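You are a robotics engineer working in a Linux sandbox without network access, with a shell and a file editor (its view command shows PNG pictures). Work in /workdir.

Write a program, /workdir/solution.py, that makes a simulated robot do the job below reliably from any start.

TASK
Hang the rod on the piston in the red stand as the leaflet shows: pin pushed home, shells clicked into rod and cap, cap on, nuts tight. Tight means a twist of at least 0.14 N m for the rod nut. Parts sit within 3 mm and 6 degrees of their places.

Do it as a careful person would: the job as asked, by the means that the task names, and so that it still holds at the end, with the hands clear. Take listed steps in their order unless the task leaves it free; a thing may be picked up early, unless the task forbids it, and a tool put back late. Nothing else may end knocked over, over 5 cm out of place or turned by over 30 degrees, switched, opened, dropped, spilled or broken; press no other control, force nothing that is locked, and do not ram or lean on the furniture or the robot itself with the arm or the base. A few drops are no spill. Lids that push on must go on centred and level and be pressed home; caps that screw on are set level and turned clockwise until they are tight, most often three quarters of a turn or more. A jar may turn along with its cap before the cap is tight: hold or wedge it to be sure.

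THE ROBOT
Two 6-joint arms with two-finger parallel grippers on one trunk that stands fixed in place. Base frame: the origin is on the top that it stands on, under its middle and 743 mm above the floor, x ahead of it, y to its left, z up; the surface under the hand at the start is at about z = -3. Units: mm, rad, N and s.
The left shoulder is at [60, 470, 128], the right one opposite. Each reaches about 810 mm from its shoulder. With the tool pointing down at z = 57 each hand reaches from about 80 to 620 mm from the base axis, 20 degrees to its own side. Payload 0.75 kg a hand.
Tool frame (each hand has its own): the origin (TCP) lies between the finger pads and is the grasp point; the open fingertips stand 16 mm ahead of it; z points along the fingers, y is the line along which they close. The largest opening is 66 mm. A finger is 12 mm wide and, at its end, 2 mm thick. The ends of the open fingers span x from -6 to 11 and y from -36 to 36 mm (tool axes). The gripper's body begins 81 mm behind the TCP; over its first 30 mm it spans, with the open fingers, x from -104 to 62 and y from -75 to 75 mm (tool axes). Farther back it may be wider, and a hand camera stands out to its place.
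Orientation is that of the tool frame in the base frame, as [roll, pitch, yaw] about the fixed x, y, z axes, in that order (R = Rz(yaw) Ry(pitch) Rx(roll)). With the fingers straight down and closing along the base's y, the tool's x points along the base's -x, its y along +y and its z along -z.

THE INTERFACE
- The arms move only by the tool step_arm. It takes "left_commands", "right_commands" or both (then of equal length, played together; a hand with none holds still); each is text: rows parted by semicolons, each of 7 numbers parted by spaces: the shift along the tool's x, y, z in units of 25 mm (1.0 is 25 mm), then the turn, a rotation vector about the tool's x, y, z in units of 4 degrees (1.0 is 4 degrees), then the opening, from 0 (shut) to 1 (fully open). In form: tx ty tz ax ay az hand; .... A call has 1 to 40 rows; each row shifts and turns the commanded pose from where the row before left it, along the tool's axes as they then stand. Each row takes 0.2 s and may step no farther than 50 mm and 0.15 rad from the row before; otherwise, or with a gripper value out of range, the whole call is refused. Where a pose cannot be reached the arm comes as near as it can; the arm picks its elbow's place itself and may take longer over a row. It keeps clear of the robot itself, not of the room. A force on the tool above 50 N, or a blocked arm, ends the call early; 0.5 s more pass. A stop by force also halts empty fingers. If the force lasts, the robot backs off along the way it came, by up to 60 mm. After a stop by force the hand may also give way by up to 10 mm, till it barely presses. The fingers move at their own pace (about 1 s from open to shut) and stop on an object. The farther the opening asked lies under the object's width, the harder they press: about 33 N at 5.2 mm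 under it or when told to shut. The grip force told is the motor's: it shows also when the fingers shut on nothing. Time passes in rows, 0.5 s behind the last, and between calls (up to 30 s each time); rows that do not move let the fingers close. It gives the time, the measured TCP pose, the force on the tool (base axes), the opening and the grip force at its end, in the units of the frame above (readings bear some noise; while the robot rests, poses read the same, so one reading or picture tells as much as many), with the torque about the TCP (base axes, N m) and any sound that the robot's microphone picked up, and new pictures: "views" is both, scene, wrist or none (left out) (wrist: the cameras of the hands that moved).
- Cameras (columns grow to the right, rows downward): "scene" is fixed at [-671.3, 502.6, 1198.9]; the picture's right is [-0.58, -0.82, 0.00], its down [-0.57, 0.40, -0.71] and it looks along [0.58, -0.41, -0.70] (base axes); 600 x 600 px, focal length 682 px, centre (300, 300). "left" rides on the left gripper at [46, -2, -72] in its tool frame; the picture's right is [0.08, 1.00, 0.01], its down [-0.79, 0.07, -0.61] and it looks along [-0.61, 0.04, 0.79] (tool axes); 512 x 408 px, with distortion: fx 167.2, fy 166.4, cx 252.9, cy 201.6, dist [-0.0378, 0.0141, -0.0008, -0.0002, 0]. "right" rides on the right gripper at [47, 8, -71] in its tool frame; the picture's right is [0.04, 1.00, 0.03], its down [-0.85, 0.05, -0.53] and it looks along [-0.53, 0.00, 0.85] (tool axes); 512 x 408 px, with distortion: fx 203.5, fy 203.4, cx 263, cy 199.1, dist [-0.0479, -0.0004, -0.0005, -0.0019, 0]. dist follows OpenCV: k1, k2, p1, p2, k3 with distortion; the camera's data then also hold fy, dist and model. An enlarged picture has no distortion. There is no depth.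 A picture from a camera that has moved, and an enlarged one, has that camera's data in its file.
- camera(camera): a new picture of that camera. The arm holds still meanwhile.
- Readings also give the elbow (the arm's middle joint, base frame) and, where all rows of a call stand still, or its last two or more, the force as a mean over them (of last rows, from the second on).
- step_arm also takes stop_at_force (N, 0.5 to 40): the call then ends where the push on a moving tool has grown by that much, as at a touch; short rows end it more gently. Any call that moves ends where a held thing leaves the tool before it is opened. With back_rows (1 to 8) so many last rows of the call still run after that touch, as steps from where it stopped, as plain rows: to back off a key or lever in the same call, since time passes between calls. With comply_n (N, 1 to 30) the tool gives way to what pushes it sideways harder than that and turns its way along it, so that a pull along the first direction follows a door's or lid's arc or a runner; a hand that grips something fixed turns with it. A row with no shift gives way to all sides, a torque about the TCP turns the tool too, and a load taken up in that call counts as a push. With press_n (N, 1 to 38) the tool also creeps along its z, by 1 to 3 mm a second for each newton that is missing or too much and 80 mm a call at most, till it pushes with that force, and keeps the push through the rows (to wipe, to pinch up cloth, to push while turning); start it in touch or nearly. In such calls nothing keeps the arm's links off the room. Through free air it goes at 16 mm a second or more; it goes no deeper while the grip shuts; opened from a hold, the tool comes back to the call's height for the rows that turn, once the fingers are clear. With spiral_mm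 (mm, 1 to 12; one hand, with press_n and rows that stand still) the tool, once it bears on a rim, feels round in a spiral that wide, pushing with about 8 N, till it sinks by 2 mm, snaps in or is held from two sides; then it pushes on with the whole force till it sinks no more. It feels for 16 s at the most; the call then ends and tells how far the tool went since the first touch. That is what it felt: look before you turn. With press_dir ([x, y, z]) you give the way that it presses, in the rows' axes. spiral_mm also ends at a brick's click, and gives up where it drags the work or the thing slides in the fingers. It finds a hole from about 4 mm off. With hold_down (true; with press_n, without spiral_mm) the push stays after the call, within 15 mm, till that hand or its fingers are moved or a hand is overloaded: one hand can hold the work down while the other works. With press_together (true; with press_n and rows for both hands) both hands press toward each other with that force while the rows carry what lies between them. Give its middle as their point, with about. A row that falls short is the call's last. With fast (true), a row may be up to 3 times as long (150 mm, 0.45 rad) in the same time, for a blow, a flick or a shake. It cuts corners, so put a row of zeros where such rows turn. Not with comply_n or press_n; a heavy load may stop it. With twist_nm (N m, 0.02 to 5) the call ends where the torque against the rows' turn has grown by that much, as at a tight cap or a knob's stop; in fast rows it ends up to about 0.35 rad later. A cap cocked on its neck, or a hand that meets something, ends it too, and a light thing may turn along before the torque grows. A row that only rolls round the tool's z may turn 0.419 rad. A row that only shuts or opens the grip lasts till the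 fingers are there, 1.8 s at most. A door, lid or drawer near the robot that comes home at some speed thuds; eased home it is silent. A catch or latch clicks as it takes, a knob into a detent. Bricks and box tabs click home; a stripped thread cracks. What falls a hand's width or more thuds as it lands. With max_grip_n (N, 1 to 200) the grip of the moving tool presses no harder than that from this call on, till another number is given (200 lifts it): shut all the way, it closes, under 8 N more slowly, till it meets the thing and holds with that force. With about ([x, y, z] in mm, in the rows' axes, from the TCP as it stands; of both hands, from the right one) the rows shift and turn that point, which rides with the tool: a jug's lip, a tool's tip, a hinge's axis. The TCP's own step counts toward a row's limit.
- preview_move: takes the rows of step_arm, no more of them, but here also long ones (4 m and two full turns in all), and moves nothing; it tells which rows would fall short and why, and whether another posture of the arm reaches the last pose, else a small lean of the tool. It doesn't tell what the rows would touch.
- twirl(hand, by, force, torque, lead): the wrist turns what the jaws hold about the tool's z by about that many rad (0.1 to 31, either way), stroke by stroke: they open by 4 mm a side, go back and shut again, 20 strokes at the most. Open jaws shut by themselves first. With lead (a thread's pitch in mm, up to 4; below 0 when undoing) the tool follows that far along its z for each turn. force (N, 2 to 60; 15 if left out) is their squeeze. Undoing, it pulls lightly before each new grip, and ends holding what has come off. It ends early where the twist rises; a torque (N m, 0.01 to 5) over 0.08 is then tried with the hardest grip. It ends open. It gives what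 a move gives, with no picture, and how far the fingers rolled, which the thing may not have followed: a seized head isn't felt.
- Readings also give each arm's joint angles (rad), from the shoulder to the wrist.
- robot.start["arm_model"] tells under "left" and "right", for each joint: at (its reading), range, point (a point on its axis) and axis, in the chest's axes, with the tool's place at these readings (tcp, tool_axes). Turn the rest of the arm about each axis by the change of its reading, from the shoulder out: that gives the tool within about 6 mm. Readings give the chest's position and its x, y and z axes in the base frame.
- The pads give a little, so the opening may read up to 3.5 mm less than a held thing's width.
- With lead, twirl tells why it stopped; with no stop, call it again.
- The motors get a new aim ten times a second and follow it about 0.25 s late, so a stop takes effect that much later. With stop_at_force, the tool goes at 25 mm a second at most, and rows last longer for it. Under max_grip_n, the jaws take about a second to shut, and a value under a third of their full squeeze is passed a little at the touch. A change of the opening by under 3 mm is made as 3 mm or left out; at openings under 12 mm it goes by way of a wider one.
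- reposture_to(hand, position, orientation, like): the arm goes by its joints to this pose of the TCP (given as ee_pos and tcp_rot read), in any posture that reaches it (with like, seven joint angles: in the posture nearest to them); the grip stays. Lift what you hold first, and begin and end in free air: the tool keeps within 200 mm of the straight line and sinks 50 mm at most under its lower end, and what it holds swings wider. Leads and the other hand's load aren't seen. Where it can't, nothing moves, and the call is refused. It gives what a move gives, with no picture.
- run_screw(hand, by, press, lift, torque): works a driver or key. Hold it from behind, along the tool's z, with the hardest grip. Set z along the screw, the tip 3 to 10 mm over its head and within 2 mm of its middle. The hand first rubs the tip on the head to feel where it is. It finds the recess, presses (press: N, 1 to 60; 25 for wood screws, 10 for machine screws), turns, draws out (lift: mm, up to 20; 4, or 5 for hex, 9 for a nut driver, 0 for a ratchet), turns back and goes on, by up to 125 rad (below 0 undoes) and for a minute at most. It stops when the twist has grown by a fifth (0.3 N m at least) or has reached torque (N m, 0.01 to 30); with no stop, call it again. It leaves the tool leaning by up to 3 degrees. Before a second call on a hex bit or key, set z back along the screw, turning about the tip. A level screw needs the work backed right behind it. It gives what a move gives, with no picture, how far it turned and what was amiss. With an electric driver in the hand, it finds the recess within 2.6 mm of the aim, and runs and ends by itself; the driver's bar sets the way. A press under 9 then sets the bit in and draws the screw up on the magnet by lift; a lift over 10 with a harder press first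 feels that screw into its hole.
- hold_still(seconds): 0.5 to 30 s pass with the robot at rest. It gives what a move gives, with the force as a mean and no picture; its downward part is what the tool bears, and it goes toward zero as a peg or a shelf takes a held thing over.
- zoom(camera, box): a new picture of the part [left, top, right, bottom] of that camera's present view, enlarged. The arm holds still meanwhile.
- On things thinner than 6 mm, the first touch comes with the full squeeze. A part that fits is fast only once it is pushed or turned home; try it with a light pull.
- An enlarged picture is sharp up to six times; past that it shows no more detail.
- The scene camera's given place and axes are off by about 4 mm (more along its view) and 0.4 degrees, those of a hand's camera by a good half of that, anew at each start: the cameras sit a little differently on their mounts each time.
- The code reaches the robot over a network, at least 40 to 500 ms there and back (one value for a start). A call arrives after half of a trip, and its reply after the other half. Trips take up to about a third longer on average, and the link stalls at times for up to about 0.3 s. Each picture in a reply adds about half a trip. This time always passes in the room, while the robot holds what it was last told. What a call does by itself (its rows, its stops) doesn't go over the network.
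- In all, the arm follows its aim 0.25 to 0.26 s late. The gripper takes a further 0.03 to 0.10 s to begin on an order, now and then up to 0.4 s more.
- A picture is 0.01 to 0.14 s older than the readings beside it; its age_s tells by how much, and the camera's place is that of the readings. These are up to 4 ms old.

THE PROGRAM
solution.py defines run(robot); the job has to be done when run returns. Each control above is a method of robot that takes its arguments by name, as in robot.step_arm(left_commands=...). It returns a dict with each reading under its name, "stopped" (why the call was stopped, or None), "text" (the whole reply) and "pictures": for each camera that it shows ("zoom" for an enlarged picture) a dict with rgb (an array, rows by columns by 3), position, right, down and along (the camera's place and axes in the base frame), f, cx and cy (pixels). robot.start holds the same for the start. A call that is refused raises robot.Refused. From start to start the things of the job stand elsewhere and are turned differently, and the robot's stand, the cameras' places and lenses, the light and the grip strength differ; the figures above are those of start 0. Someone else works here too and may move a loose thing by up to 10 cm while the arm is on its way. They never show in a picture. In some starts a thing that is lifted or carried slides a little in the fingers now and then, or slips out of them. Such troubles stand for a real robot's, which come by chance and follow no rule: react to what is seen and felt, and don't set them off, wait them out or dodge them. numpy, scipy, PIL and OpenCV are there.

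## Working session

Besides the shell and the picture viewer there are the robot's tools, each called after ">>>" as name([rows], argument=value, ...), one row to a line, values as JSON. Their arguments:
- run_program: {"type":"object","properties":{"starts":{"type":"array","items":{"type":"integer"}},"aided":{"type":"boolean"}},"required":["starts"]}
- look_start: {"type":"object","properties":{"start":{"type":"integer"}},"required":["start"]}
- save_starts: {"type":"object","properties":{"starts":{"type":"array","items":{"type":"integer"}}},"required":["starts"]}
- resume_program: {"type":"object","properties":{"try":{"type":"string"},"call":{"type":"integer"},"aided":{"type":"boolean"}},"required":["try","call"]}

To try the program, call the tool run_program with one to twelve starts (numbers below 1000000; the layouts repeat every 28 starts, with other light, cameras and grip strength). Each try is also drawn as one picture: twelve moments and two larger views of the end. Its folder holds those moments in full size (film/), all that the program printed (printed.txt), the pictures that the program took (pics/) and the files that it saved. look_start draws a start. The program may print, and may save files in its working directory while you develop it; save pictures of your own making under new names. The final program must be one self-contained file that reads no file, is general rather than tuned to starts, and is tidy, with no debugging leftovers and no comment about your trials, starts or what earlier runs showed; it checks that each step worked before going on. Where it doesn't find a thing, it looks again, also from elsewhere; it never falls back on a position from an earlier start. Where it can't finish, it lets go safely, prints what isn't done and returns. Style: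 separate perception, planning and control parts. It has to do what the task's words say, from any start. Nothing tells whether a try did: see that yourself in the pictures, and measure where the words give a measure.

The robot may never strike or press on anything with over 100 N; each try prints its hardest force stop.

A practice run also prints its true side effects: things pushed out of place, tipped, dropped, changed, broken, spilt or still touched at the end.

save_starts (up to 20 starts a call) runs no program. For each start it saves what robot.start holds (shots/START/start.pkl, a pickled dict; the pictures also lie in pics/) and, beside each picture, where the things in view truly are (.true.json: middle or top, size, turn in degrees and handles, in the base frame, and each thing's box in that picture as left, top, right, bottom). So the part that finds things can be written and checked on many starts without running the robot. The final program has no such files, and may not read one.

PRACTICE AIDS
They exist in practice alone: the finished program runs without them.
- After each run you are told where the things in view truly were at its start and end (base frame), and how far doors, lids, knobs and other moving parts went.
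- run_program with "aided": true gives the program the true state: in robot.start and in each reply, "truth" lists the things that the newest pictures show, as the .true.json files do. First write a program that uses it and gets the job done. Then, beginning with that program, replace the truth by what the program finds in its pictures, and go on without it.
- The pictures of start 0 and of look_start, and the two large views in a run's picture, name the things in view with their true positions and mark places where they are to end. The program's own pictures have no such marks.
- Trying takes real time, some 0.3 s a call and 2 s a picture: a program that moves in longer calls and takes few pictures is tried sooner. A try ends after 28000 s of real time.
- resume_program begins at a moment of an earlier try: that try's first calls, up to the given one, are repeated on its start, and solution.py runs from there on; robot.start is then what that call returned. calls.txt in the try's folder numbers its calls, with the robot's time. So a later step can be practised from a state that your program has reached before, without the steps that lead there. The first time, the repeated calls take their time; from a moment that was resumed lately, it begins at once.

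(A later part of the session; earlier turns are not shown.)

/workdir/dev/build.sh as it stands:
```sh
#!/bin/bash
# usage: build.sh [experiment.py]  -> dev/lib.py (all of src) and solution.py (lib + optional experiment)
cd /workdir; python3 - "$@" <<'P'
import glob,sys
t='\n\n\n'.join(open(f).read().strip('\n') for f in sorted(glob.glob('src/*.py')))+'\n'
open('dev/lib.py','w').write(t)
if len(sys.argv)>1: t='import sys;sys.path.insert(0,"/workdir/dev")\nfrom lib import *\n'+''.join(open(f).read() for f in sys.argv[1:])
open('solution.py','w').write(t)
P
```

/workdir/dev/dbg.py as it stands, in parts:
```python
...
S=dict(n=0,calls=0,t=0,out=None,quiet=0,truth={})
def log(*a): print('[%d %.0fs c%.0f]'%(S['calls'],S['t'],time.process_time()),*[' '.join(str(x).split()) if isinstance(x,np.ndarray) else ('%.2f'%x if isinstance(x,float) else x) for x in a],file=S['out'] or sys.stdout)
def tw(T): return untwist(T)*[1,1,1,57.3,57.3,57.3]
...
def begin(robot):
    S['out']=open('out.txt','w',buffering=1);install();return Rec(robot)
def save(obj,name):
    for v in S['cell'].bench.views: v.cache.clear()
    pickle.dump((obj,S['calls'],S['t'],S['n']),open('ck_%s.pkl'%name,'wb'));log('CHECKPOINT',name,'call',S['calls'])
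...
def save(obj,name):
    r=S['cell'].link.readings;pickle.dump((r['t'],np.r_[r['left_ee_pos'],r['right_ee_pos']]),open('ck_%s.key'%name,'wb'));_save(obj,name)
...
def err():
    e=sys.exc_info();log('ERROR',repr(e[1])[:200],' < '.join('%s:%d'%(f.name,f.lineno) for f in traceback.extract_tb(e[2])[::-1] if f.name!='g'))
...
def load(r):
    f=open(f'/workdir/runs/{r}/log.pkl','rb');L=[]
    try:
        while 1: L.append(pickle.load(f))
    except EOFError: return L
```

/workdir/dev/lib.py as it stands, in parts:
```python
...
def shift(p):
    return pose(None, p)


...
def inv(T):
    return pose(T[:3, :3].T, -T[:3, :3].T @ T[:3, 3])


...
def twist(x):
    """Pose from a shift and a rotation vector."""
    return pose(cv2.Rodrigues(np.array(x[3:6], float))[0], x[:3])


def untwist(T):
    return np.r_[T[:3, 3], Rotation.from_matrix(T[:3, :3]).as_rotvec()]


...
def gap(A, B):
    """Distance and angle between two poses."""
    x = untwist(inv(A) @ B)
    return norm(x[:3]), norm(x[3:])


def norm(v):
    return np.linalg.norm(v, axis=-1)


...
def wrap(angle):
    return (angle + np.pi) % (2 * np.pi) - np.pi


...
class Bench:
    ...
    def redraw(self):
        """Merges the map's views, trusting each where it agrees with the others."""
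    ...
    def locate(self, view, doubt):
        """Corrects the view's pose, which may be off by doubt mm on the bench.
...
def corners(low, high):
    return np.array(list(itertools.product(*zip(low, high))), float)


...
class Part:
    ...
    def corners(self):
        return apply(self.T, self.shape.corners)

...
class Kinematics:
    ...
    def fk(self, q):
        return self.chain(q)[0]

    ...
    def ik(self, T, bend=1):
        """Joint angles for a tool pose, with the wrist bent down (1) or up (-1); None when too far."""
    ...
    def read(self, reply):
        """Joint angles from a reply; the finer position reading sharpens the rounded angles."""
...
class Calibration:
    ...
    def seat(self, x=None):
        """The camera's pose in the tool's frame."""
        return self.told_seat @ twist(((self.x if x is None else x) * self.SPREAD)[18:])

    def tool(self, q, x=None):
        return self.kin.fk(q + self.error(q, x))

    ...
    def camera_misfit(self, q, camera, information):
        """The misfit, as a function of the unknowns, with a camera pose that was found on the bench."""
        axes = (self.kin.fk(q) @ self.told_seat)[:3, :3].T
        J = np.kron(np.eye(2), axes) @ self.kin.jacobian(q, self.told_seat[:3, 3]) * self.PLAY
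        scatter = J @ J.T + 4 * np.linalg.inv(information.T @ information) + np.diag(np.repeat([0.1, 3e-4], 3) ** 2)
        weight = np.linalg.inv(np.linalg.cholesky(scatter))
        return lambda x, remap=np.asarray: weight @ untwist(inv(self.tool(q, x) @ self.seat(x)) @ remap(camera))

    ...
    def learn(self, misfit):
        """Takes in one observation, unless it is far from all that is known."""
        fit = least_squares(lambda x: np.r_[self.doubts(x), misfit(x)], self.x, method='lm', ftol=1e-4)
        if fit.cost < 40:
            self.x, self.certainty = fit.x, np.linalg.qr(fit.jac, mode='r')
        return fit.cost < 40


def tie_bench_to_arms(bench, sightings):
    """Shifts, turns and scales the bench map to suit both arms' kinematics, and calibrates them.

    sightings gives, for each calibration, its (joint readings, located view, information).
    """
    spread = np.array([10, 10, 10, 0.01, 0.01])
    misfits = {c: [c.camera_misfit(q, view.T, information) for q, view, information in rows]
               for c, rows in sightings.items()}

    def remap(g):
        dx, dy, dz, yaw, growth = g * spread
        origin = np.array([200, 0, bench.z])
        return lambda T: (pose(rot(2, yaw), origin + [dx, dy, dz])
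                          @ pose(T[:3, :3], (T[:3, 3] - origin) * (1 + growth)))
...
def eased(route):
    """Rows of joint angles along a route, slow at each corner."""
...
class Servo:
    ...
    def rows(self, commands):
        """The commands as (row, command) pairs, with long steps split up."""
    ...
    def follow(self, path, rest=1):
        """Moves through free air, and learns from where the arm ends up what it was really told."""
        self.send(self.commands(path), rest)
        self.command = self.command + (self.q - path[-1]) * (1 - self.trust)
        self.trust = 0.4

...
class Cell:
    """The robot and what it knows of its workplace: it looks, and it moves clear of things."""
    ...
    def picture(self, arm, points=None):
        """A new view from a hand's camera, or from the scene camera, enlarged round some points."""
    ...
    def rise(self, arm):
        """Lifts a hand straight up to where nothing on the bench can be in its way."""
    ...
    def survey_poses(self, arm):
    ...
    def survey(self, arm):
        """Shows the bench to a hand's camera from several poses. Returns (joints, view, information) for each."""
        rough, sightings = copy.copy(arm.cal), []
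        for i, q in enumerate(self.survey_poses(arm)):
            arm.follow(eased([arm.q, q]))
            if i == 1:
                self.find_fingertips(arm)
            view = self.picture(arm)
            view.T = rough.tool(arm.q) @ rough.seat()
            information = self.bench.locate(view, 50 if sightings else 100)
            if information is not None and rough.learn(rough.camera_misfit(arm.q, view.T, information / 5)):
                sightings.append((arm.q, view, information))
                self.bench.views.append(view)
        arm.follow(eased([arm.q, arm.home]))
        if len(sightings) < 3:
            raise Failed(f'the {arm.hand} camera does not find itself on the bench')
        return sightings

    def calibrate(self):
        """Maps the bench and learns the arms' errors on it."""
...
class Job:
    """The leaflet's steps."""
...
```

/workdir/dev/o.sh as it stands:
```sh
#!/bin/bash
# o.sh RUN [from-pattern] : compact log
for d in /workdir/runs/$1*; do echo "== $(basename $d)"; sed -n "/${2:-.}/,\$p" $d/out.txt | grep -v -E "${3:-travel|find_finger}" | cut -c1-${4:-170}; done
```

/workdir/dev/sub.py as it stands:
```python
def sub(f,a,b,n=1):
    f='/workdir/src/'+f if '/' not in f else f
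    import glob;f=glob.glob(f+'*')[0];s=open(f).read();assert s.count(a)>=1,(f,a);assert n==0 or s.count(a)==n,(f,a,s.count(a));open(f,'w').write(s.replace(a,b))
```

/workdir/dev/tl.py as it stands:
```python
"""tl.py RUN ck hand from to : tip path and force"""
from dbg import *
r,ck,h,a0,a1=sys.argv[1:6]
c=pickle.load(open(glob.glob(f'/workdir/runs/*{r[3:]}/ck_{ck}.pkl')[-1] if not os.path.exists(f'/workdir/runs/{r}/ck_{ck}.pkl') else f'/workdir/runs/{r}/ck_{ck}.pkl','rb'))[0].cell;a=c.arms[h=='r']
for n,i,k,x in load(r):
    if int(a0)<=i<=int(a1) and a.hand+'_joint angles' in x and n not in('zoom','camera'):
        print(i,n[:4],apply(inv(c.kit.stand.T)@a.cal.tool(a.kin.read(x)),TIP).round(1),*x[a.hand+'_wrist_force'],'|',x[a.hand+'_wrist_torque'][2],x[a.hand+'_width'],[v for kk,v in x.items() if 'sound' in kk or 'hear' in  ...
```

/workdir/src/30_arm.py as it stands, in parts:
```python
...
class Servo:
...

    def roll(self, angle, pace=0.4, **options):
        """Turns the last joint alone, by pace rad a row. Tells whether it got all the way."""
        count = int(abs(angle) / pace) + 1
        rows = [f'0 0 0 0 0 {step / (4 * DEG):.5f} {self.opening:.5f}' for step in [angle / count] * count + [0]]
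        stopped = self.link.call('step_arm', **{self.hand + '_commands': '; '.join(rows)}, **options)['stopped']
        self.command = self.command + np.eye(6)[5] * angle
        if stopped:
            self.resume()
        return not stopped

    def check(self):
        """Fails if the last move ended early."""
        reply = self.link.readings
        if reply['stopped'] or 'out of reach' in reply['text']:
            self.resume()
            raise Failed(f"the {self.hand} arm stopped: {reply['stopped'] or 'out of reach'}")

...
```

```bash
cd /workdir && dev/o.sh 026 '^\[686' 'travel|fit' 190; cd dev; python3 tl.py 026_start10 run r 686 724;  python3 - <<'E'
from dbg import *
for n,i,k,x in load('026_start10'):
    if 'heard' in x: print(i,x['heard'])
    if i in(686-8,698,728): print([(t['name'][-3:],t['centre'],t['yaw'],t['tilt'],t['foot_top_z']) for t in x['truth'] if t['centre'][2]>100 and t['name']!='leaflet'])
E
```

```text
== 026_start10
[686 1153s c3] VARIANT 5 3 nut in tool [4.5 0.03 1.91]
[692 1164s c3] 11.80 19/11.8 27/12.0 30/12.0 31/12.5 27/12.7 25/13.0
[698 1169s c3] nut [ -0.07 -30.25 148.36 -0.54 -0.3 114.83] rod [ 0.41 -0.92 -0.86 -0.44 0.05 -7.38]
[698 1169s c3]    REL 176.00
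[701 1174s c3] settle right 2 err [-0.39 -0.23 -0.11] deg 0.22
[706 1180s c3] push right 5 missing 0.37 err [ 0.62 -0.99 0.38] deg 0.08 F [-1.2, -7.8, 1.0]
[707 1182s c3] VARIANT 2.50 2.50 nut in tool [ 1.99 -0.43 1.01]
[723 1211s c4] 11.80 16/11.8 15/11.8 19/11.8 18/11.8 15/11.8 16/11.8 15/12.0 21/12.0 22/12.0 19/12.0 21/12.0 24/12.0 18/12.2 21/12.5 31/12.7 29/13.0
[728 1214s c4] nut [ 0.02 -30.06 148.56 -0.27 -0.65 80.52] rod [ 0.56 -1.06 -0.89 -0.38 -0.09 -9.13]
[728 1214s c4]    REL 141.00
686 step [ -4.6 -28.1 186.8] 0.1 1.3 4.5 | -0.04 11.8 
687 step [ -4.8 -28.3 186.8] -3.2 -8.5 -4.4 | 0.19 11.8 
688 step [ -4.9 -28.2 186.8] -1.2 -6.3 -1.5 | 0.27 12.0 
689 step [ -4.8 -27.9 186.7] -0.9 -3.4 2.2 | 0.32 12.0 
690 step [ -5.  -27.8 186.7] 2.4 8.7 1.8 | 0.32 12.5 
691 step [ -5.1 -27.8 186.6] -1.9 -9.5 -3.6 | 0.27 12.7 
692 step [ -5.2 -27.8 186.7] -0.7 -3.0 -5.3 | 0.24 13.0 
693 step [ -4.5 -27.8 187.7] 1.9 6.9 3.0 | 0.05 24.7 
694 step [ -4.6 -26.4 201.6] -2.2 -9.5 -3.6 | 0.03 25.0 
695 step [ -4.5 -26.2 201.1] -1.6 -9.1 -4.1 | -0.1 25.0 
699 step [ -3.6 -29.8 191.9] 1.2 9.9 2.9 | -0.08 25.0 
700 step [ -3.1 -30.3 191.8] -1.8 -4.3 -1.3 | -0.07 25.0 
701 step [ -3.  -29.8 190.3] -1.7 -6.3 -1.8 | 0.0 25.0 
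702 step [ -2.1 -30.3 188.1] 0.1 2.6 7.0 | 0.04 24.7 
703 step [ -1.9 -30.  188.1] 1.4 0.0 7.5 | 0.01 24.5 
704 step [ -1.8 -30.2 187.9] 0.8 1.7 9.2 | -0.03 24.7 
705 step [ -2.1 -30.6 187.9] -0.9 -6.3 3.0 | 0.05 24.7 
706 step [ -2.1 -30.7 187.8] -1.2 -7.8 1.0 | 0.05 24.7 
707 step [ -2.5 -30.3 185.9] -1.5 -7.7 -0.3 | 0.05 11.8 
708 step [ -2.7 -30.2 185.9] -0.5 0.3 3.5 | 0.18 11.8 
709 step [ -2.8 -30.2 185.9] -1.7 -3.9 -0.4 | 0.15 11.8 
710 step [ -3.  -30.4 185.9] -1.3 -5.2 0.4 | 0.19 11.8 
711 step [ -3.1 -30.4 185.9] -2.3 -7.1 -1.5 | 0.18 11.8 
712 step [ -3.2 -30.5 185.9] -1.7 -8.3 0.6 | 0.16 11.8 
713 step [ -3.4 -30.6 185.8] -1.6 -6.6 -0.4 | 0.17 11.8 
714 step [ -3.2 -30.4 185.7] -3.0 -11.6 -0.5 | 0.14 12.0 
715 step [ -3.3 -30.4 185.8] 2.6 8.2 3.7 | 0.23 12.0 
716 step [ -3.5 -30.7 185.8] 0.9 9.6 3.6 | 0.24 12.0 
717 step [ -3.7 -30.7 185.7] -1.7 -8.1 -0.6 | 0.19 12.0 
718 step [ -3.8 -30.8 185.7] -1.3 -6.5 0.0 | 0.21 12.0 
719 step [ -3.9 -30.8 185.7] -2.5 -8.6 -1.2 | 0.24 12.0 
720 step [ -4.1 -30.8 185.7] -3.2 -8.5 -0.4 | 0.17 12.2 
721 step [ -4.2 -30.7 185.7] -1.6 -7.5 -0.6 | 0.22 12.5 
722 step [ -4.3 -30.4 185.8] -2.3 -6.4 -0.4 | 0.32 12.7 
723 step [ -4.4 -30.  186. ] -1.4 -9.0 0.0 | 0.29 13.0 
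724 step [ -3.1 -30.4 185.3] -1.8 -7.2 -3.9 | 0.07 25.0 
[('rod', [159.0, 24.0, 106.0], -3.0, 0, [22.0, 189.0]), ('cap', [159.0, 24.0, 172.0], 177.0, 180, [156.0, 187.0]), ('ell', [159.0, 24.0, 145.0], 177.0, 0, [134.0, 157.0]), ('ell', [159.0, 24.0, 168.0], 176.0, 180, [157.0, 179.0]), ('nut', [157.0, -5.0, 186.0], 173.0, 0, [180.0, 192.0])]
[('rod', [158.0, 24.0, 106.0], -2.0, 0, [22.0, 189.0]), ('cap', [159.0, 24.0, 172.0], 178.0, 180, [156.0, 187.0]), ('ell', [158.0, 24.0, 145.0], 178.0, 0, [134.0, 157.0]), ('ell', [159.0, 24.0, 168.0], 178.0, 180, [157.0, 179.0]), ('nut', [158.0, -5.0, 186.0], 174.0, 0, [180.0, 192.0])]
[('rod', [159.0, 24.0, 106.0], -3.0, 0, [22.0, 189.0]), ('cap', [159.0, 24.0, 172.0], 176.0, 180, [156.0, 187.0]), ('ell', [159.0, 24.0, 145.0], 177.0, 0, [134.0, 157.0]), ('ell', [159.0, 24.0, 168.0], 176.0, 180, [157.0, 179.0]), ('nut', [157.0, -5.0, 186.0], 138.0, 0, [180.0, 192.0])]
```

```bash
cd /workdir
cat > dev/e9.py <<'E'
from dbg import *
def run(robot):
    robot=begin(robot);c=S['cell']=Cell(robot)
    try:
        c.calibrate();log('z',c.bench.z,len(c.bench.views),tw(c.foot));c.truth=S['all'];save(Job(c),'cal')
    except Exception: err()
E
dev/build.sh dev/e9.py; df -h /workdir | tail -1; du -sh runs
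```

```text
/dev/vda        252G  3.2G   78G   4% /
1.6G	runs
```

>>> run_program(starts=[28,29,30,31,33,35,36,37,39,40,41,42], aided=true)

```text
start 28: the program ran to its end; ended at 123 s after 54 calls; force stops 0; side effects: none; picture: runs/027_start28/film.png
truly, at the start (base frame, mm): studded rod middle [190.0, 132.0, 7.0], turned 131.0 degrees; wrist pin middle [155.0, 298.0, 18.0], turned -90.0 degrees; rod cap middle [-4.0, -275.0, 12.0], turned -58.0 degrees; bearing shell middle [296.0, -198.0, 8.0], turned -27.0 degrees; bearing shell middle [288.0, -338.0, 8.0], turned 75.0 degrees; rod nut middle [154.0, -131.0, 3.0], turned 136.0 degrees; rod nut middle [46.0, -130.0, 3.0], turned 110.0 degrees; leaflet middle [465.0, 301.0, 127.0], turned -75.0 degrees; lead chart middle [766.0, 273.0, 126.0], turned 90.0 degrees
truly, at the end (base frame, mm): studded rod middle [190.0, 132.0, 7.0], turned 131.0 degrees; wrist pin middle [155.0, 298.0, 18.0], turned -90.0 degrees; rod cap middle [-4.0, -275.0, 12.0], turned -58.0 degrees; bearing shell middle [296.0, -198.0, 8.0], turned -27.0 degrees; bearing shell middle [288.0, -338.0, 8.0], turned 75.0 degrees; rod nut middle [154.0, -131.0, 3.0], turned 136.0 degrees; rod nut middle [46.0, -130.0, 3.0], turned 110.0 degrees; leaflet middle [465.0, 301.0, 127.0], turned -75.0 degrees

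start 29: the program ran to its end; ended at 124 s after 54 calls; force stops 0; side effects: none; picture: runs/027_start29/film.png
truly, at the start (base frame, mm): studded rod middle [399.0, -150.0, 6.0], turned -12.0 degrees; wrist pin middle [382.0, -251.0, 18.0], turned 89.0 degrees; rod cap middle [528.0, 372.0, 11.0], turned 177.0 degrees; bearing shell middle [484.0, 235.0, 7.0], turned 135.0 degrees; bearing shell middle [398.0, 317.0, 7.0], turned 178.0 degrees; rod nut middle [529.0, 126.0, 1.0], turned -134.0 degrees; rod nut middle [273.0, 131.0, 1.0], turned 61.0 degrees; bare piston middle [377.0, 69.0, 36.0], turned -1.0 degrees; leaflet middle [176.0, -106.0, 125.0], turned 90.0 degrees
truly, at the end (base frame, mm): studded rod middle [399.0, -150.0, 6.0], turned -12.0 degrees; wrist pin middle [382.0, -251.0, 18.0], turned 89.0 degrees; rod cap middle [528.0, 372.0, 11.0], turned 177.0 degrees; bearing shell middle [484.0, 235.0, 7.0], turned 135.0 degrees; bearing shell middle [398.0, 317.0, 7.0], turned 178.0 degrees; rod nut middle [529.0, 126.0, 1.0], turned -134.0 degrees; rod nut middle [273.0, 131.0, 1.0], turned 61.0 degrees

start 30: the program ran to its end; ended at 128 s after 54 calls; force stops 0; side effects: none; picture: runs/027_start30/film.png
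truly, at the start (base frame, mm): studded rod middle [232.0, 227.0, 9.0], turned 171.0 degrees; wrist pin middle [160.0, 341.0, 20.0], turned -89.0 degrees; rod cap middle [13.0, -347.0, 14.0], turned -55.0 degrees; bearing shell middle [341.0, -205.0, 10.0], turned -123.0 degrees; bearing shell middle [275.0, -347.0, 10.0], turned -71.0 degrees; rod nut middle [284.0, -129.0, 5.0], turned -60.0 degrees; rod nut middle [183.0, -190.0, 5.0], turned -60.0 degrees; leaflet middle [460.0, 301.0, 124.0], turned -81.0 degrees; lead chart middle [772.0, 332.0, 124.0], turned 91.0 degrees
truly, at the end (base frame, mm): studded rod middle [232.0, 227.0, 9.0], turned 171.0 degrees; wrist pin middle [160.0, 341.0, 20.0], turned -89.0 degrees; rod cap middle [13.0, -347.0, 14.0], turned -55.0 degrees; bearing shell middle [341.0, -205.0, 10.0], turned -123.0 degrees; bearing shell middle [275.0, -347.0, 10.0], turned -71.0 degrees; rod nut middle [284.0, -129.0, 5.0], turned -60.0 degrees; rod nut middle [183.0, -190.0, 5.0], turned -60.0 degrees; leaflet middle [460.0, 301.0, 124.0], turned -81.0 degrees

start 31: the program ran to its end; ended at 132 s after 54 calls; force stops 0; side effects: none; picture: runs/027_start31/film.png
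truly, at the start (base frame, mm): studded rod middle [194.0, 216.0, 3.0], turned 156.0 degrees; wrist pin middle [200.0, 351.0, 14.0], turned -96.0 degrees; rod cap middle [306.0, 60.0, 8.0], turned -49.0 degrees; bearing shell middle [130.0, -106.0, 3.0], turned -64.0 degrees; bearing shell middle [64.0, -335.0, 3.0], turned -61.0 degrees; rod nut middle [249.0, -233.0, -2.0], turned 5.0 degrees; rod nut middle [199.0, -255.0, -2.0], turned -21.0 degrees; bare piston middle [178.0, 32.0, 31.0], turned 174.0 degrees; leaflet middle [513.0, 347.0, 117.0], turned -90.0 degrees
truly, at the end (base frame, mm): studded rod middle [194.0, 216.0, 3.0], turned 156.0 degrees; wrist pin middle [200.0, 351.0, 14.0], turned -96.0 degrees; rod cap middle [306.0, 60.0, 8.0], turned -49.0 degrees; bearing shell middle [130.0, -106.0, 3.0], turned -64.0 degrees; bearing shell middle [64.0, -335.0, 3.0], turned -61.0 degrees; rod nut middle [249.0, -233.0, -2.0], turned 5.0 degrees; rod nut middle [199.0, -255.0, -2.0], turned -21.0 degrees; leaflet middle [513.0, 347.0, 117.0], turned -90.0 degrees

start 33: the program ran to its end; ended at 128 s after 54 calls; force stops 0; side effects: none; picture: runs/027_start33/film.png
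truly, at the start (base frame, mm): studded rod middle [188.0, 222.0, 9.0], turned -164.0 degrees; wrist pin middle [122.0, 315.0, 20.0], turned -85.0 degrees; rod cap middle [375.0, -149.0, 13.0], turned 12.0 degrees; bearing shell middle [252.0, -16.0, 9.0], turned -133.0 degrees; bearing shell middle [56.0, -325.0, 9.0], turned 49.0 degrees; rod nut middle [359.0, 21.0, 4.0], turned 158.0 degrees; rod nut middle [314.0, -363.0, 4.0], turned -45.0 degrees; leaflet middle [455.0, 350.0, 136.0], turned -88.0 degrees; lead chart middle [732.0, 351.0, 126.0], turned 95.0 degrees
truly, at the end (base frame, mm): studded rod middle [188.0, 222.0, 9.0], turned -164.0 degrees; wrist pin middle [122.0, 315.0, 20.0], turned -85.0 degrees; rod cap middle [375.0, -149.0, 13.0], turned 12.0 degrees; bearing shell middle [252.0, -16.0, 9.0], turned -133.0 degrees; bearing shell middle [56.0, -325.0, 9.0], turned 49.0 degrees; rod nut middle [359.0, 21.0, 4.0], turned 158.0 degrees; rod nut middle [314.0, -363.0, 4.0], turned -45.0 degrees; leaflet middle [455.0, 350.0, 136.0], turned -88.0 degrees

start 35: the program ran to its end; ended at 125 s after 54 calls; force stops 0; side effects: none; picture: runs/027_start35/film.png
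truly, at the start (base frame, mm): studded rod middle [72.0, 173.0, 1.0], turned -174.0 degrees; wrist pin middle [175.0, 338.0, 12.0], turned -94.0 degrees; rod cap middle [312.0, -67.0, 6.0], turned 0.0 degrees; bearing shell middle [197.0, 80.0, 14.0], turned 41.0 degrees; bearing shell middle [62.0, -191.0, 0.0], turned -103.0 degrees; rod nut middle [157.0, -122.0, -4.0], turned -64.0 degrees; rod nut middle [266.0, -92.0, -4.0], turned -162.0 degrees; leaflet middle [411.0, 305.0, 114.0], turned -88.0 degrees; bare piston middle [161.0, 18.0, 30.0], turned 176.0 degrees
truly, at the end (base frame, mm): studded rod middle [72.0, 173.0, 1.0], turned -174.0 degrees; wrist pin middle [175.0, 338.0, 12.0], turned -94.0 degrees; rod cap middle [312.0, -67.0, 6.0], turned 0.0 degrees; bearing shell middle [197.0, 80.0, 14.0], turned 41.0 degrees; bearing shell middle [62.0, -191.0, 0.0], turned -103.0 degrees; rod nut middle [157.0, -122.0, -4.0], turned -64.0 degrees; rod nut middle [266.0, -92.0, -4.0], turned -162.0 degrees; leaflet middle [411.0, 305.0, 114.0], turned -88.0 degrees

start 36: the program ran to its end; ended at 145 s after 54 calls; force stops 0; side effects: none; picture: runs/027_start36/film.png
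truly, at the start (base frame, mm): studded rod middle [190.0, 206.0, 9.0], turned -158.0 degrees; wrist pin middle [183.0, 337.0, 20.0], turned -93.0 degrees; rod cap middle [381.0, -97.0, 14.0], turned 54.0 degrees; bearing shell middle [293.0, -31.0, 9.0], turned 142.0 degrees; bearing shell middle [325.0, -209.0, 9.0], turned -150.0 degrees; rod nut middle [278.0, 62.0, 4.0], turned 160.0 degrees; rod nut middle [350.0, -361.0, 4.0], turned 126.0 degrees; bare piston middle [176.0, 16.0, 37.0], turned 177.0 degrees; leaflet middle [513.0, 197.0, 133.0], turned -85.0 degrees
truly, at the end (base frame, mm): studded rod middle [190.0, 206.0, 9.0], turned -158.0 degrees; wrist pin middle [183.0, 337.0, 20.0], turned -93.0 degrees; rod cap middle [381.0, -97.0, 14.0], turned 54.0 degrees; bearing shell middle [293.0, -31.0, 9.0], turned 142.0 degrees; bearing shell middle [325.0, -209.0, 9.0], turned -150.0 degrees; rod nut middle [278.0, 62.0, 4.0], turned 160.0 degrees; rod nut middle [350.0, -361.0, 4.0], turned 126.0 degrees; leaflet middle [513.0, 197.0, 133.0], turned -85.0 degrees

start 37: the program ran to its end; ended at 75 s after 32 calls; force stops 0; side effects: none; picture: runs/027_start37/film.png
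truly, at the start (base frame, mm): studded rod middle [119.0, 185.0, 8.0], turned -176.0 degrees; wrist pin middle [148.0, 306.0, 19.0], turned -93.0 degrees; rod cap middle [277.0, 133.0, 12.0], turned -156.0 degrees; bearing shell middle [111.0, 91.0, 8.0], turned -169.0 degrees; bearing shell middle [221.0, -84.0, 6.0], turned -122.0 degrees; rod nut middle [274.0, -172.0, 3.0], turned -53.0 degrees; rod nut middle [40.0, -234.0, 3.0], turned 138.0 degrees; bare piston middle [140.0, -14.0, 37.0], turned 177.0 degrees; leaflet middle [486.0, 165.0, 119.0], turned -86.0 degrees
truly, at the end (base frame, mm): studded rod middle [119.0, 185.0, 8.0], turned -176.0 degrees; wrist pin middle [148.0, 306.0, 19.0], turned -93.0 degrees; rod cap middle [277.0, 133.0, 12.0], turned -156.0 degrees; bearing shell middle [111.0, 91.0, 8.0], turned -169.0 degrees; bearing shell middle [221.0, -84.0, 6.0], turned -122.0 degrees; rod nut middle [274.0, -172.0, 3.0], turned -53.0 degrees; rod nut middle [40.0, -234.0, 3.0], turned 138.0 degrees

start 39: the program ran to its end; ended at 118 s after 54 calls; force stops 0; side effects: none; picture: runs/027_start39/film.png
truly, at the start (base frame, mm): studded rod middle [240.0, 90.0, 1.0], turned 163.0 degrees; wrist pin middle [165.0, 239.0, 12.0], turned -96.0 degrees; rod cap middle [297.0, -228.0, 5.0], turned 110.0 degrees; bearing shell middle [212.0, -510.0, 1.0], turned 133.0 degrees; bearing shell middle [113.0, -222.0, 1.0], turned 103.0 degrees; rod nut middle [289.0, -69.0, -4.0], turned 47.0 degrees; rod nut middle [54.0, -172.0, -4.0], turned 138.0 degrees; leaflet middle [471.0, 225.0, 118.0], turned -98.0 degrees
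truly, at the end (base frame, mm): studded rod middle [240.0, 90.0, 1.0], turned 163.0 degrees; wrist pin middle [165.0, 239.0, 12.0], turned -96.0 degrees; rod cap middle [297.0, -228.0, 5.0], turned 110.0 degrees; bearing shell middle [212.0, -510.0, 1.0], turned 133.0 degrees; bearing shell middle [113.0, -222.0, 1.0], turned 103.0 degrees; rod nut middle [289.0, -69.0, -4.0], turned 47.0 degrees; rod nut middle [54.0, -172.0, -4.0], turned 138.0 degrees; leaflet middle [471.0, 225.0, 118.0], turned -98.0 degrees

start 40: the program ran to its end; ended at 122 s after 54 calls; force stops 0; side effects: none; picture: runs/027_start40/film.png
truly, at the start (base frame, mm): studded rod middle [108.0, 177.0, 7.0], turned 161.0 degrees; wrist pin middle [179.0, 332.0, 19.0], turned -92.0 degrees; rod cap middle [336.0, -87.0, 12.0], turned 36.0 degrees; bearing shell middle [189.0, -305.0, 8.0], turned -2.0 degrees; bearing shell middle [203.0, -424.0, 8.0], turned -110.0 degrees; rod nut middle [77.0, -7.0, 2.0], turned -94.0 degrees; leaflet middle [377.0, 218.0, 121.0], turned -81.0 degrees; bare piston middle [176.0, 11.0, 37.0], turned 178.0 degrees
truly, at the end (base frame, mm): studded rod middle [108.0, 177.0, 7.0], turned 161.0 degrees; wrist pin middle [179.0, 332.0, 19.0], turned -92.0 degrees; rod cap middle [336.0, -87.0, 12.0], turned 36.0 degrees; bearing shell middle [189.0, -305.0, 8.0], turned -2.0 degrees; bearing shell middle [203.0, -424.0, 8.0], turned -110.0 degrees; rod nut middle [47.0, -100.0, 2.0], turned -5.0 degrees; rod nut middle [77.0, -7.0, 2.0], turned -94.0 degrees; leaflet middle [377.0, 218.0, 121.0], turned -81.0 degrees

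start 41: the program ran to its end; ended at 126 s after 54 calls; force stops 0; side effects: none; picture: runs/027_start41/film.png
truly, at the start (base frame, mm): studded rod middle [248.0, 216.0, 8.0], turned 173.0 degrees; wrist pin middle [138.0, 355.0, 20.0], turned -84.0 degrees; rod cap middle [305.0, 59.0, 13.0], turned 9.0 degrees; bearing shell middle [243.0, -19.0, 21.0], turned -38.0 degrees; bearing shell middle [210.0, -350.0, 9.0], turned -120.0 degrees; rod nut middle [366.0, -87.0, 3.0], turned 56.0 degrees; rod nut middle [370.0, 35.0, 3.0], turned 21.0 degrees; bare piston middle [180.0, 38.0, 37.0], turned -174.0 degrees; leaflet middle [452.0, 405.0, 139.0], turned -85.0 degrees
truly, at the end (base frame, mm): studded rod middle [248.0, 216.0, 8.0], turned 173.0 degrees; wrist pin middle [138.0, 355.0, 20.0], turned -84.0 degrees; rod cap middle [305.0, 59.0, 13.0], turned 9.0 degrees; bearing shell middle [243.0, -19.0, 21.0], turned -38.0 degrees; bearing shell middle [210.0, -350.0, 9.0], turned -120.0 degrees; rod nut middle [366.0, -87.0, 3.0], turned 56.0 degrees; rod nut middle [370.0, 35.0, 3.0], turned 21.0 degrees; leaflet middle [452.0, 405.0, 139.0], turned -85.0 degrees

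start 42: the program ran to its end; ended at 120 s after 54 calls; force stops 0; side effects: none; picture: runs/027_start42/film.png
truly, at the start (base frame, mm): studded rod middle [150.0, 161.0, 11.0], turned 179.0 degrees; wrist pin middle [139.0, 270.0, 22.0], turned -88.0 degrees; rod cap middle [56.0, -158.0, 16.0], turned -83.0 degrees; bearing shell middle [163.0, -265.0, 11.0], turned 155.0 degrees; bearing shell middle [218.0, -482.0, 11.0], turned -45.0 degrees; rod nut middle [312.0, -261.0, 6.0], turned 30.0 degrees; rod nut middle [198.0, -338.0, 6.0], turned -166.0 degrees; leaflet middle [474.0, 289.0, 142.0], turned -89.0 degrees; bare piston middle [158.0, -49.0, 40.0], turned -178.0 degrees; lead chart middle [750.0, 269.0, 134.0], turned 92.0 degrees
truly, at the end (base frame, mm): studded rod middle [150.0, 161.0, 11.0], turned 179.0 degrees; wrist pin middle [139.0, 270.0, 22.0], turned -88.0 degrees; rod cap middle [56.0, -158.0, 16.0], turned -83.0 degrees; bearing shell middle [163.0, -265.0, 11.0], turned 155.0 degrees; bearing shell middle [218.0, -482.0, 11.0], turned -45.0 degrees; rod nut middle [312.0, -261.0, 6.0], turned 30.0 degrees; rod nut middle [198.0, -338.0, 6.0], turned -166.0 degrees; leaflet middle [474.0, 289.0, 142.0], turned -89.0 degrees
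```

```bash
cd /workdir; dev/o.sh 027 . 'travel|find_finger|CHECK|find_mast' 170
```

```text
== 027_start28
[54 122s c28] z -3.81 20 [-4.7 2.19 -1.09 -0.04 -0.06 -0.16]
== 027_start29
[54 124s c26] z -4.86 20 [ 6.07 1.4 -0.37 0.02 0.01 -0.01]
== 027_start30
[42 83s c6] cal rejected right [ 0.12 -1.93 -5. 24.1 -6.09 11.97]
[44 88s c7] cal rejected right [ 4.55 -4.22 -11.73 32.99 3.29 24.54]
[48 103s c8] cal rejected right [ 3.66 -1.63 0.85 -2. 21.3 24.94]
[51 114s c9] cal rejected right [ 3.47 5.08 0.98 -14.23 -9.77 -4.94]
[53 122s c9] cal rejected right [ 6.1 -6.64 -5.16 33.37 4.54 17.56]
[54 128s c9] ERROR Failed('the right camera does not find itself on the bench') survey:1610 < calibrate:1623 < run:7
== 027_start31
[20 31s c2] cal rejected left [ -1.53 -1.15 5.64 13.45 -2.64 -20.61]
[22 36s c3] cal rejected left [ -8.51 -0.79 4.05 13.98 -22.45 -31.13]
[26 51s c4] cal rejected left [ -4.81 -1.49 4.73 -14.22 -9.85 -24.55]
[31 69s c5] cal rejected left [ -6.55 -1.55 -6.23 6.53 -17.74 -22.96]
[54 132s c21] z -5.58 16 [ 4.8 0.21 1.12 0.03 -0.02 -0.14]
== 027_start33
[54 128s c30] z -1.97 20 [ 0.92 1.61 -0.66 0.03 -0.03 -0.45]
== 027_start35
[31 65s c4] cal rejected left [ 0.02 1.05 -1.67 -12.89 -2.75 4.43]
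[54 125s c24] z -11.02 19 [ 0.33 -2.17 -1.36 -0.03 -0.01 -0.05]
== 027_start36
[20 34s c3] cal rejected left [ -0.74 -0.39 0.44 -13.28 3.18 15.04]
[22 40s c3] cal rejected left [ 1.92 -0.31 0.31 -16.42 16.14 23.98]
[31 76s c5] cal rejected left [ 0.32 3.28 3.68 -7.8 17.41 18.43]
[53 138s c9] cal rejected right [ 0.35 -2.87 1.79 12.05 6.39 11.51]
[54 145s c21] z -2.92 16 [ 2.13 2.52 -1.75 -0.04 -0.02 0.1 ]
== 027_start37
[20 31s c2] cal rejected left [ 0.7 -0.45 0.03 28.46 6.73 -17.72]
[22 35s c3] cal rejected left [ -3.82 -2.09 2.76 47.43 -14.18 -25.76]
[26 50s c4] cal rejected left [ -3.63 -2.74 0.3 -6.26 -20.82 -31.75]
[29 61s c4] cal rejected left [ -2.28 2.55 3.04 -17.69 19.8 7.89]
[31 70s c5] cal rejected left [ -2.58 -4.06 -0.44 44.69 -11.06 -20.87]
[32 75s c5] ERROR Failed('the left camera does not find itself on the bench') survey:1610 < calibrate:1623 < run:7
== 027_start39
[54 118s c29] z -9.15 20 [-0.3 0.83 0.15 -0.06 0. -0.08]
== 027_start40
[53 116s c8] cal rejected right [-0.18 -3.43 3.76 13.52 6.29 9.27]
[54 122s c25] z -3.47 19 [-0.22 1.14 0.38 -0.09 -0.01 0.07]
== 027_start41
[54 126s c31] z -0.65 20 [-4.99 -0.3 1.44 -0.01 -0.06 -0.07]
== 027_start42
[26 42s c4] cal rejected left [ -0.48 -0.42 -3.76 11.76 -16.85 16.49]
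[54 120s c26] z 2.83 19 [ 0.99 1.21 2.7 -0.05 -0.02 -0.34]
```

```bash
cd /workdir && cat > dev/e10.py <<'E'
from dbg import *
def run(robot):
    robot=begin(robot);c=S['cell']=Cell(robot);rng=np.random.default_rng(0);D={}
    try:
        for arm in c.arms:
            c.rise(arm);arm.follow(eased([arm.q, arm.home + [0.5 * np.sign(arm.kin.shoulder[1]), 0, 0, 0, 0, 0]]))
        c.bench.z=-5.
        for x, y in itertools.product((90, 370), (-370, -70, 230)):
            c.bench.views.append(c.picture(None, corners((x - 140, y - 150, 0), (x + 140, y + 150, 0))))
        c.bench.redraw()
        for arm in c.arms:
            qs=list(c.survey_poses(arm));rows=D[arm.hand]=[]
            c.SURVEY=[(rng.uniform(35,70),rng.uniform(230,400),rng.uniform(-5,25),rng.uniform(-20,20),rng.uniform(-160,160)) for _ in range(14)]
            for q in c.survey_poses(arm):
                qs.append(q)
                if len(qs)%3==0: qs.append(q-0.08*np.sign(q-qs[-2])*[.5,.3,.3,1,1,1])
            del c.SURVEY;E=np.eye(4)
            for q in qs:
                q0=arm.q;arm.follow(eased([arm.q,q]));v=c.picture(arm);I=c.bench.locate(v,100)
                if I is not None: rows.append((arm.q,v.T,I,q0))
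            arm.follow(eased([arm.q, arm.home]));log(arm.hand,len(rows),len(qs))
        pickle.dump({a.hand:(a.cal,D[a.hand]) for a in c.arms},open('cal.pkl','wb'))
    except Exception: err()
E
dev/build.sh dev/e10.py
```

```text
(no output)
```

>>> run_program(starts=[30,36,37], aided=true)

```text
start 30: the program ran to its end; ended at 280 s after 122 calls; force stops 0; side effects: none; picture: runs/028_start30/film.png
truly, at the start (base frame, mm): studded rod middle [232.0, 227.0, 9.0], turned 171.0 degrees; wrist pin middle [160.0, 341.0, 20.0], turned -89.0 degrees; rod cap middle [13.0, -347.0, 14.0], turned -55.0 degrees; bearing shell middle [341.0, -205.0, 10.0], turned -123.0 degrees; bearing shell middle [275.0, -347.0, 10.0], turned -71.0 degrees; rod nut middle [284.0, -129.0, 5.0], turned -60.0 degrees; rod nut middle [183.0, -190.0, 5.0], turned -60.0 degrees; leaflet middle [460.0, 301.0, 124.0], turned -81.0 degrees; lead chart middle [772.0, 332.0, 124.0], turned 91.0 degrees
truly, at the end (base frame, mm): studded rod middle [232.0, 227.0, 9.0], turned 171.0 degrees; wrist pin middle [160.0, 341.0, 20.0], turned -89.0 degrees; rod cap middle [13.0, -347.0, 14.0], turned -55.0 degrees; bearing shell middle [341.0, -205.0, 10.0], turned -123.0 degrees; bearing shell middle [275.0, -347.0, 10.0], turned -71.0 degrees; rod nut middle [284.0, -129.0, 5.0], turned -60.0 degrees; rod nut middle [183.0, -190.0, 5.0], turned -60.0 degrees; leaflet middle [460.0, 301.0, 124.0], turned -81.0 degrees

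start 36: the program ran to its end; ended at 309 s after 122 calls; force stops 0; side effects: none; picture: runs/028_start36/film.png
truly, at the start (base frame, mm): studded rod middle [190.0, 206.0, 9.0], turned -158.0 degrees; wrist pin middle [183.0, 337.0, 20.0], turned -93.0 degrees; rod cap middle [381.0, -97.0, 14.0], turned 54.0 degrees; bearing shell middle [293.0, -31.0, 9.0], turned 142.0 degrees; bearing shell middle [325.0, -209.0, 9.0], turned -150.0 degrees; rod nut middle [278.0, 62.0, 4.0], turned 160.0 degrees; rod nut middle [350.0, -361.0, 4.0], turned 126.0 degrees; bare piston middle [176.0, 16.0, 37.0], turned 177.0 degrees; leaflet middle [513.0, 197.0, 133.0], turned -85.0 degrees
truly, at the end (base frame, mm): studded rod middle [190.0, 206.0, 9.0], turned -158.0 degrees; wrist pin middle [183.0, 337.0, 20.0], turned -93.0 degrees; rod cap middle [381.0, -97.0, 14.0], turned 54.0 degrees; bearing shell middle [293.0, -31.0, 9.0], turned 142.0 degrees; bearing shell middle [325.0, -209.0, 9.0], turned -150.0 degrees; rod nut middle [278.0, 62.0, 4.0], turned 160.0 degrees; rod nut middle [350.0, -361.0, 4.0], turned 126.0 degrees; leaflet middle [513.0, 197.0, 133.0], turned -85.0 degrees

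start 37: the program ran to its end; ended at 278 s after 122 calls; force stops 0; side effects: none; picture: runs/028_start37/film.png
truly, at the start (base frame, mm): studded rod middle [119.0, 185.0, 8.0], turned -176.0 degrees; wrist pin middle [148.0, 306.0, 19.0], turned -93.0 degrees; rod cap middle [277.0, 133.0, 12.0], turned -156.0 degrees; bearing shell middle [111.0, 91.0, 8.0], turned -169.0 degrees; bearing shell middle [221.0, -84.0, 6.0], turned -122.0 degrees; rod nut middle [274.0, -172.0, 3.0], turned -53.0 degrees; rod nut middle [40.0, -234.0, 3.0], turned 138.0 degrees; bare piston middle [140.0, -14.0, 37.0], turned 177.0 degrees; leaflet middle [486.0, 165.0, 119.0], turned -86.0 degrees
truly, at the end (base frame, mm): studded rod middle [119.0, 185.0, 8.0], turned -176.0 degrees; wrist pin middle [148.0, 306.0, 19.0], turned -93.0 degrees; rod cap middle [277.0, 133.0, 12.0], turned -156.0 degrees; bearing shell middle [111.0, 91.0, 8.0], turned -169.0 degrees; bearing shell middle [221.0, -84.0, 6.0], turned -122.0 degrees; rod nut middle [274.0, -172.0, 3.0], turned -53.0 degrees; rod nut middle [40.0, -234.0, 3.0], turned 138.0 degrees
```

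```bash
cd /workdir && dev/o.sh 028; cd dev; cat > t12.py <<'E'
from dbg import *
import matplotlib
E
python3 -c "import matplotlib" 2>&1 | tail -1
cat > t12.py <<'E'
from dbg import *
W,H=170,110;rows_=[]
for s in (30,36,37):
  for h,(cal,rows) in pickle.load(open(f'../runs/028_start{s}/cal.pkl','rb')).items():
    Q=np.array([r[0] for r in rows]);E=np.array([wrap(cal.kin.ik(r[1]@inv(cal.told_seat))-r[0]) for r in rows])*1000
    print(s,h,np.median(E,0).round(),E.std(0).round(1));ims=[]
    for j in range(6):
        im=np.full((H,W,3),255,np.uint8);cv2.rectangle(im,(0,0),(W-1,H-1),(0,0,0))
        for r,q,e in zip(rows,Q[:,j],E[:,j]-np.median(E[:,j])):
            cv2.circle(im,(int(8+(q-Q[:,j].min())/np.ptp(Q[:,j])*(W-16)),int(H/2-np.clip(e*1.2,-52,52))),2,(0,0,255) if r[0][j]>r[3][j] else (255,0,0),-1)
        ims.append(im)
    rows_.append(np.hstack(ims))
cv2.imwrite('/tmp/a.png',np.vstack(rows_))
E
python3 t12.py
```

```text
== 028_start30
[68 151s c14] left 28 28
[122 280s c26] right 26 26
== 028_start36
[68 169s c15] left 28 28
[122 309s c25] right 26 26
== 028_start37
[68 154s c14] left 28 28
[122 278s c24] right 26 26
ModuleNotFoundError: No module named 'matplotlib'
30 left [ -5.  49. -59.  25. -14. -70.] [16.6 18.8 31.9  6.5 17.3 17.8]
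30 right [-112.  -23.    7.   86.   17.  -31.] [21.  23.3 26.  15.2 25.1 18. ]
36 left [-50.  37. -13.   6. -48. -80.] [21.2 12.5 18.2 12.  14.9 19.7]
36 right [-61. -33.  39.  39.   2. -16.] [16.7 16.5 22.9 11.  17.  16. ]
37 left [119. -13. -23. -55.  67. 105.] [38.3 26.8 30.3 24.7 30.1 29.6]
37 right [-36.  69. -85.  49.  18. -52.] [23.3 18.1 39.9  8.7 25.2 26.3]
```

View /tmp/a.png

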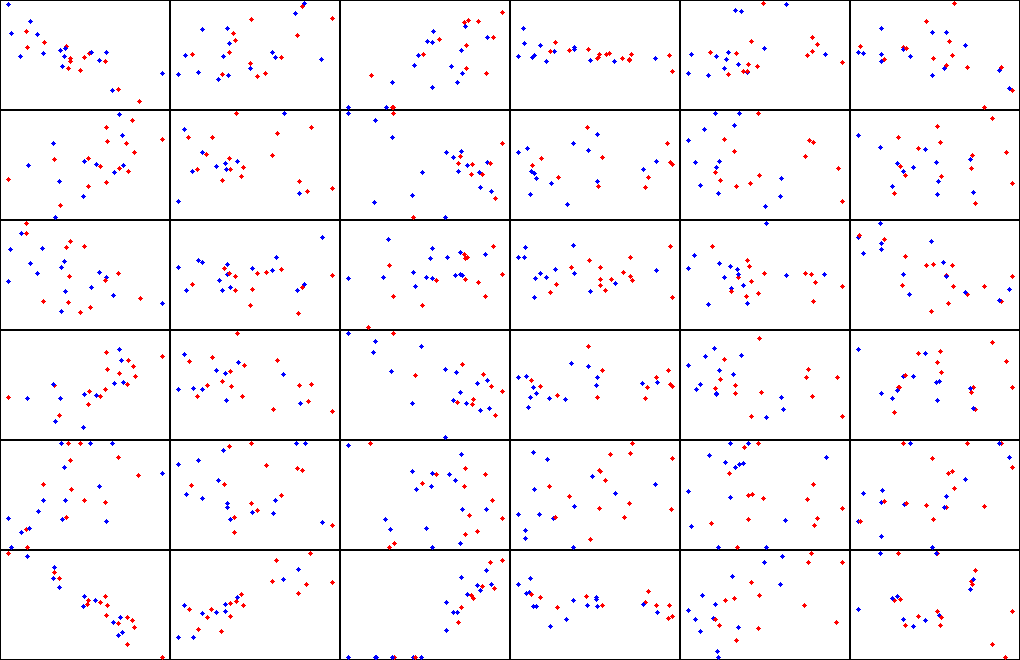

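```bash
cd /workdir/dev; cat > t12.py <<'E'
from dbg import *
np.set_printoptions(precision=1)
for s in (30,36,37):
  for h,(cal,rows) in pickle.load(open(f'../runs/028_start{s}/cal.pkl','rb')).items():
    kin=cal.kin;B=shift(kin.shoulder)
    D=np.array([tw(inv(kin.fk(q))@T@inv(cal.told_seat)) for q,T,I,_ in rows]);print(s,h,'tool-frame err',D.mean(0),D.std(0))
    for name,w in dict(off=[1,0,0],off_base=[1,1,0],off_seat=[1,0,1],all=[1,1,1]).items():
        m=np.repeat(w,6)*np.r_[[.1]*6,[30]*3,[.1]*3,[30]*3,[.1]*3]
        def res(x):
            p=x*m;return np.array([untwist(inv(B@twist(p[6:12])@inv(B)@kin.fk(q+p[:6])@twist(p[12:])@cal.told_seat)@T)*[1,1,1,1000,1000,1000] for q,T,I,_ in rows])
        f=least_squares(lambda x:np.r_[(res(x)/[1,1,1,3,3,3]).ravel(),x],np.zeros(18),loss='soft_l1');p=f.x*m;r=np.abs(res(f.x))
        print('  ',name,'med',np.median(norm(r[:,:3])).round(1),np.median(norm(r[:,3:])).round(1),p[:6]*57.3,*([tw(twist(p[6:12]))] if w[1] else []),*([tw(twist(p[12:]))] if w[2] else []))
E
python3 t12.py | tr -s ' '
```

```text
30 left tool-frame err [-6.3 4. 0.4 -0.1 -0.1 -3.9] [12.1 14.6 2.2 1.3 1.3 0.2]
 off med 5.6 4.4 [-0.3 2.7 -3.1 1.4 -1. -4. ]
 off_base med 5.2 4.4 [-0.1 -0.3 -0.2 1.7 -1. -3.9] [ 9.1 -13.9 1.5 -0. 0.4 -0.1]
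 off_seat med 3.9 4.5 [-0.6 2.7 -3.5 1.6 -0.6 -2.1] [-1.9 3.6 2.1 0.1 0.2 -2.1]
 all med 2.0 4.0 [-0.3 -0. -0.5 1.8 -0.9 -2.1] [ 8.9 -12.1 1.1 -0.1 0.2 -0.3] [-1.1 4.3 0.4 0.1 0.2 -2.1]
30 right tool-frame err [ 5.3 -7.2 -4.9 -1.5 -0.4 3.5] [14.4 10.5 7.8 2. 2.4 0.7]
 off med 6.0 19.3 [-5.4 -1.1 0.3 4.4 1.2 -1. ]
 off_base med 2.2 5.7 [-0.8 0.9 -0.7 3.9 0.5 2.6] [ 11.7 -21.2 2.2 0.4 -0.3 -0.8]
 off_seat med 5.2 13.9 [-5.3 -1. 0.9 4.8 0.9 -0.4] [ 0.2 -4.3 -3.9 0.6 -0.3 -0.4]
 all med 1.7 4.3 [-0.9 0.9 -0.6 4. 0.6 1.3] [ 11.4 -21.1 2.9 0.4 -0.4 -0.9] [-1.1 -1.5 0.3 0.1 -0.2 1.3]
36 left tool-frame err [-5.9 -5.5 9.6 -0.3 -0.3 -1.8] [13.5 14. 3. 0.9 1.1 0.2]
 off med 6.2 10.8 [-2.4 2. -0.7 0.2 -2.7 -4. ]
 off_base med 4.3 9.3 [-0.4 -0.2 0.4 -0.7 -1.4 -2.8] [ 6. -15.1 -6.9 0.3 -0.6 -0.4]
 off_seat med 4.9 10.0 [-2.1 1.9 -1.8 0.1 -1.6 -1.9] [-3.2 -2.3 7.1 -0.3 0.1 -1.9]
 all med 3.1 8.4 [-0.2 0.1 0.2 -0.7 -1.3 -1.2] [ 2.6 -14.9 -4.5 0.1 -0.5 -0.2] [-2.3 -1.2 1.8 -0.4 0. -1.2]
36 right tool-frame err [ 5.3 -2.4 1.1 -0.7 -0. 2.3] [11.1 10.1 4.1 1. 1.2 0.4]
 off med 5.0 12.0 [-2.9 -1.7 2.3 1.9 0.2 -0. ]
 off_base med 2.7 7.0 [-0.5 0.6 -0.1 1.6 0.5 1.7] [ 3.4 -15. -1.9 0.2 -0.1 -0.5]
 off_seat med 4.9 11.8 [-3. -1.6 2.4 2.2 0.1 -0. ] [ 0.2 -0.4 -1.8 0.3 -0.3 -0. ]
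 all med 2.0 5.1 [-0.6 0.5 0. 1.6 0.6 0.7] [ 3.2 -13.3 -4.1 0.3 0. -0.6] [-0.4 1.3 -2.4 0.1 -0.3 0.7]
37 left tool-frame err [ 2.9 7.4 -13.3 0.2 -0. 0.2] [21. 17. 7.2 1.5 1.5 0.3]
 off med 8.0 28.7 [ 6. -0.7 -1.2 -2.5 3.5 5.3]
 off_base med 2.7 7.6 [ 0.2 2.3 -1.1 -2.3 1. 0.1] [16.8 33.5 10.3 -0.5 -1.2 0.2]
 off_seat med 7.2 25.0 [ 6.2 -0.9 1.4 -2.8 1.6 2.8] [ 2. 1.3 -12.9 -0.4 -0.6 2.8]
 all med 2.5 5.0 [ 0.3 2.2 -0.8 -2.4 1. 0.2] [17. 32. 7.3 -0.5 -1.1 0.3] [ 0.6 -1.1 -3.5 -0.1 -0.4 0.2]
37 right tool-frame err [-8.9 -1.8 -0.5 -1.1 -0.2 -1.2] [ 8.7 16.1 3.9 1.2 1.7 0.4]
 off med 7.2 8.0 [-1.8 3.8 -4.7 2.8 0.8 -2.4]
 off_base med 1.9 4.4 [-0.3 -0.3 -0.2 2.2 0.5 -1.5] [17. 14.9 2.9 0.3 0.2 -0.3]
 off_seat med 7.3 8.5 [-1.8 3.6 -4.8 2.8 0.9 -1.2] [-1. 0.2 1.1 -0. 0.1 -1.2]
 all med 1.9 3.5 [-0.3 -0.1 -0.3 2.2 0.4 -0.8] [15.9 13.1 5.4 0.3 0.2 -0.3] [-1.2 0.4 2.6 -0.1 -0. -0.8]
```

```bash
cd /workdir/dev; python3 - <<'E'
from sub import sub
sub('32','''        rough, sightings = copy.copy(arm.cal), []
''','''        sightings = []
''')
sub('32','''            view.T = rough.tool(arm.q) @ rough.seat()
            information = self.bench.locate(view, 50 if sightings else 100)
            if information is not None and rough.learn(rough.camera_misfit(arm.q, view.T, information / 5)):
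''','''            information = self.bench.locate(view, 110)
            if information is not None and np.all(np.less(gap(view.T, view.told), (100, 0.25))):
''')
sub('21','np.array([10, 10, 10, 0.01, 0.01])','np.array([25, 25, 10, 0.015, 0.015])')
s=open('/workdir/src/30_arm.py').read();a=s.index('    def roll(');b=s.index('    def check(');open('/workdir/src/30_arm.py','w').write(s[:a]+s[b:])
E
cd ..; dev/build.sh dev/e9.py
```

```text
(no output)
```

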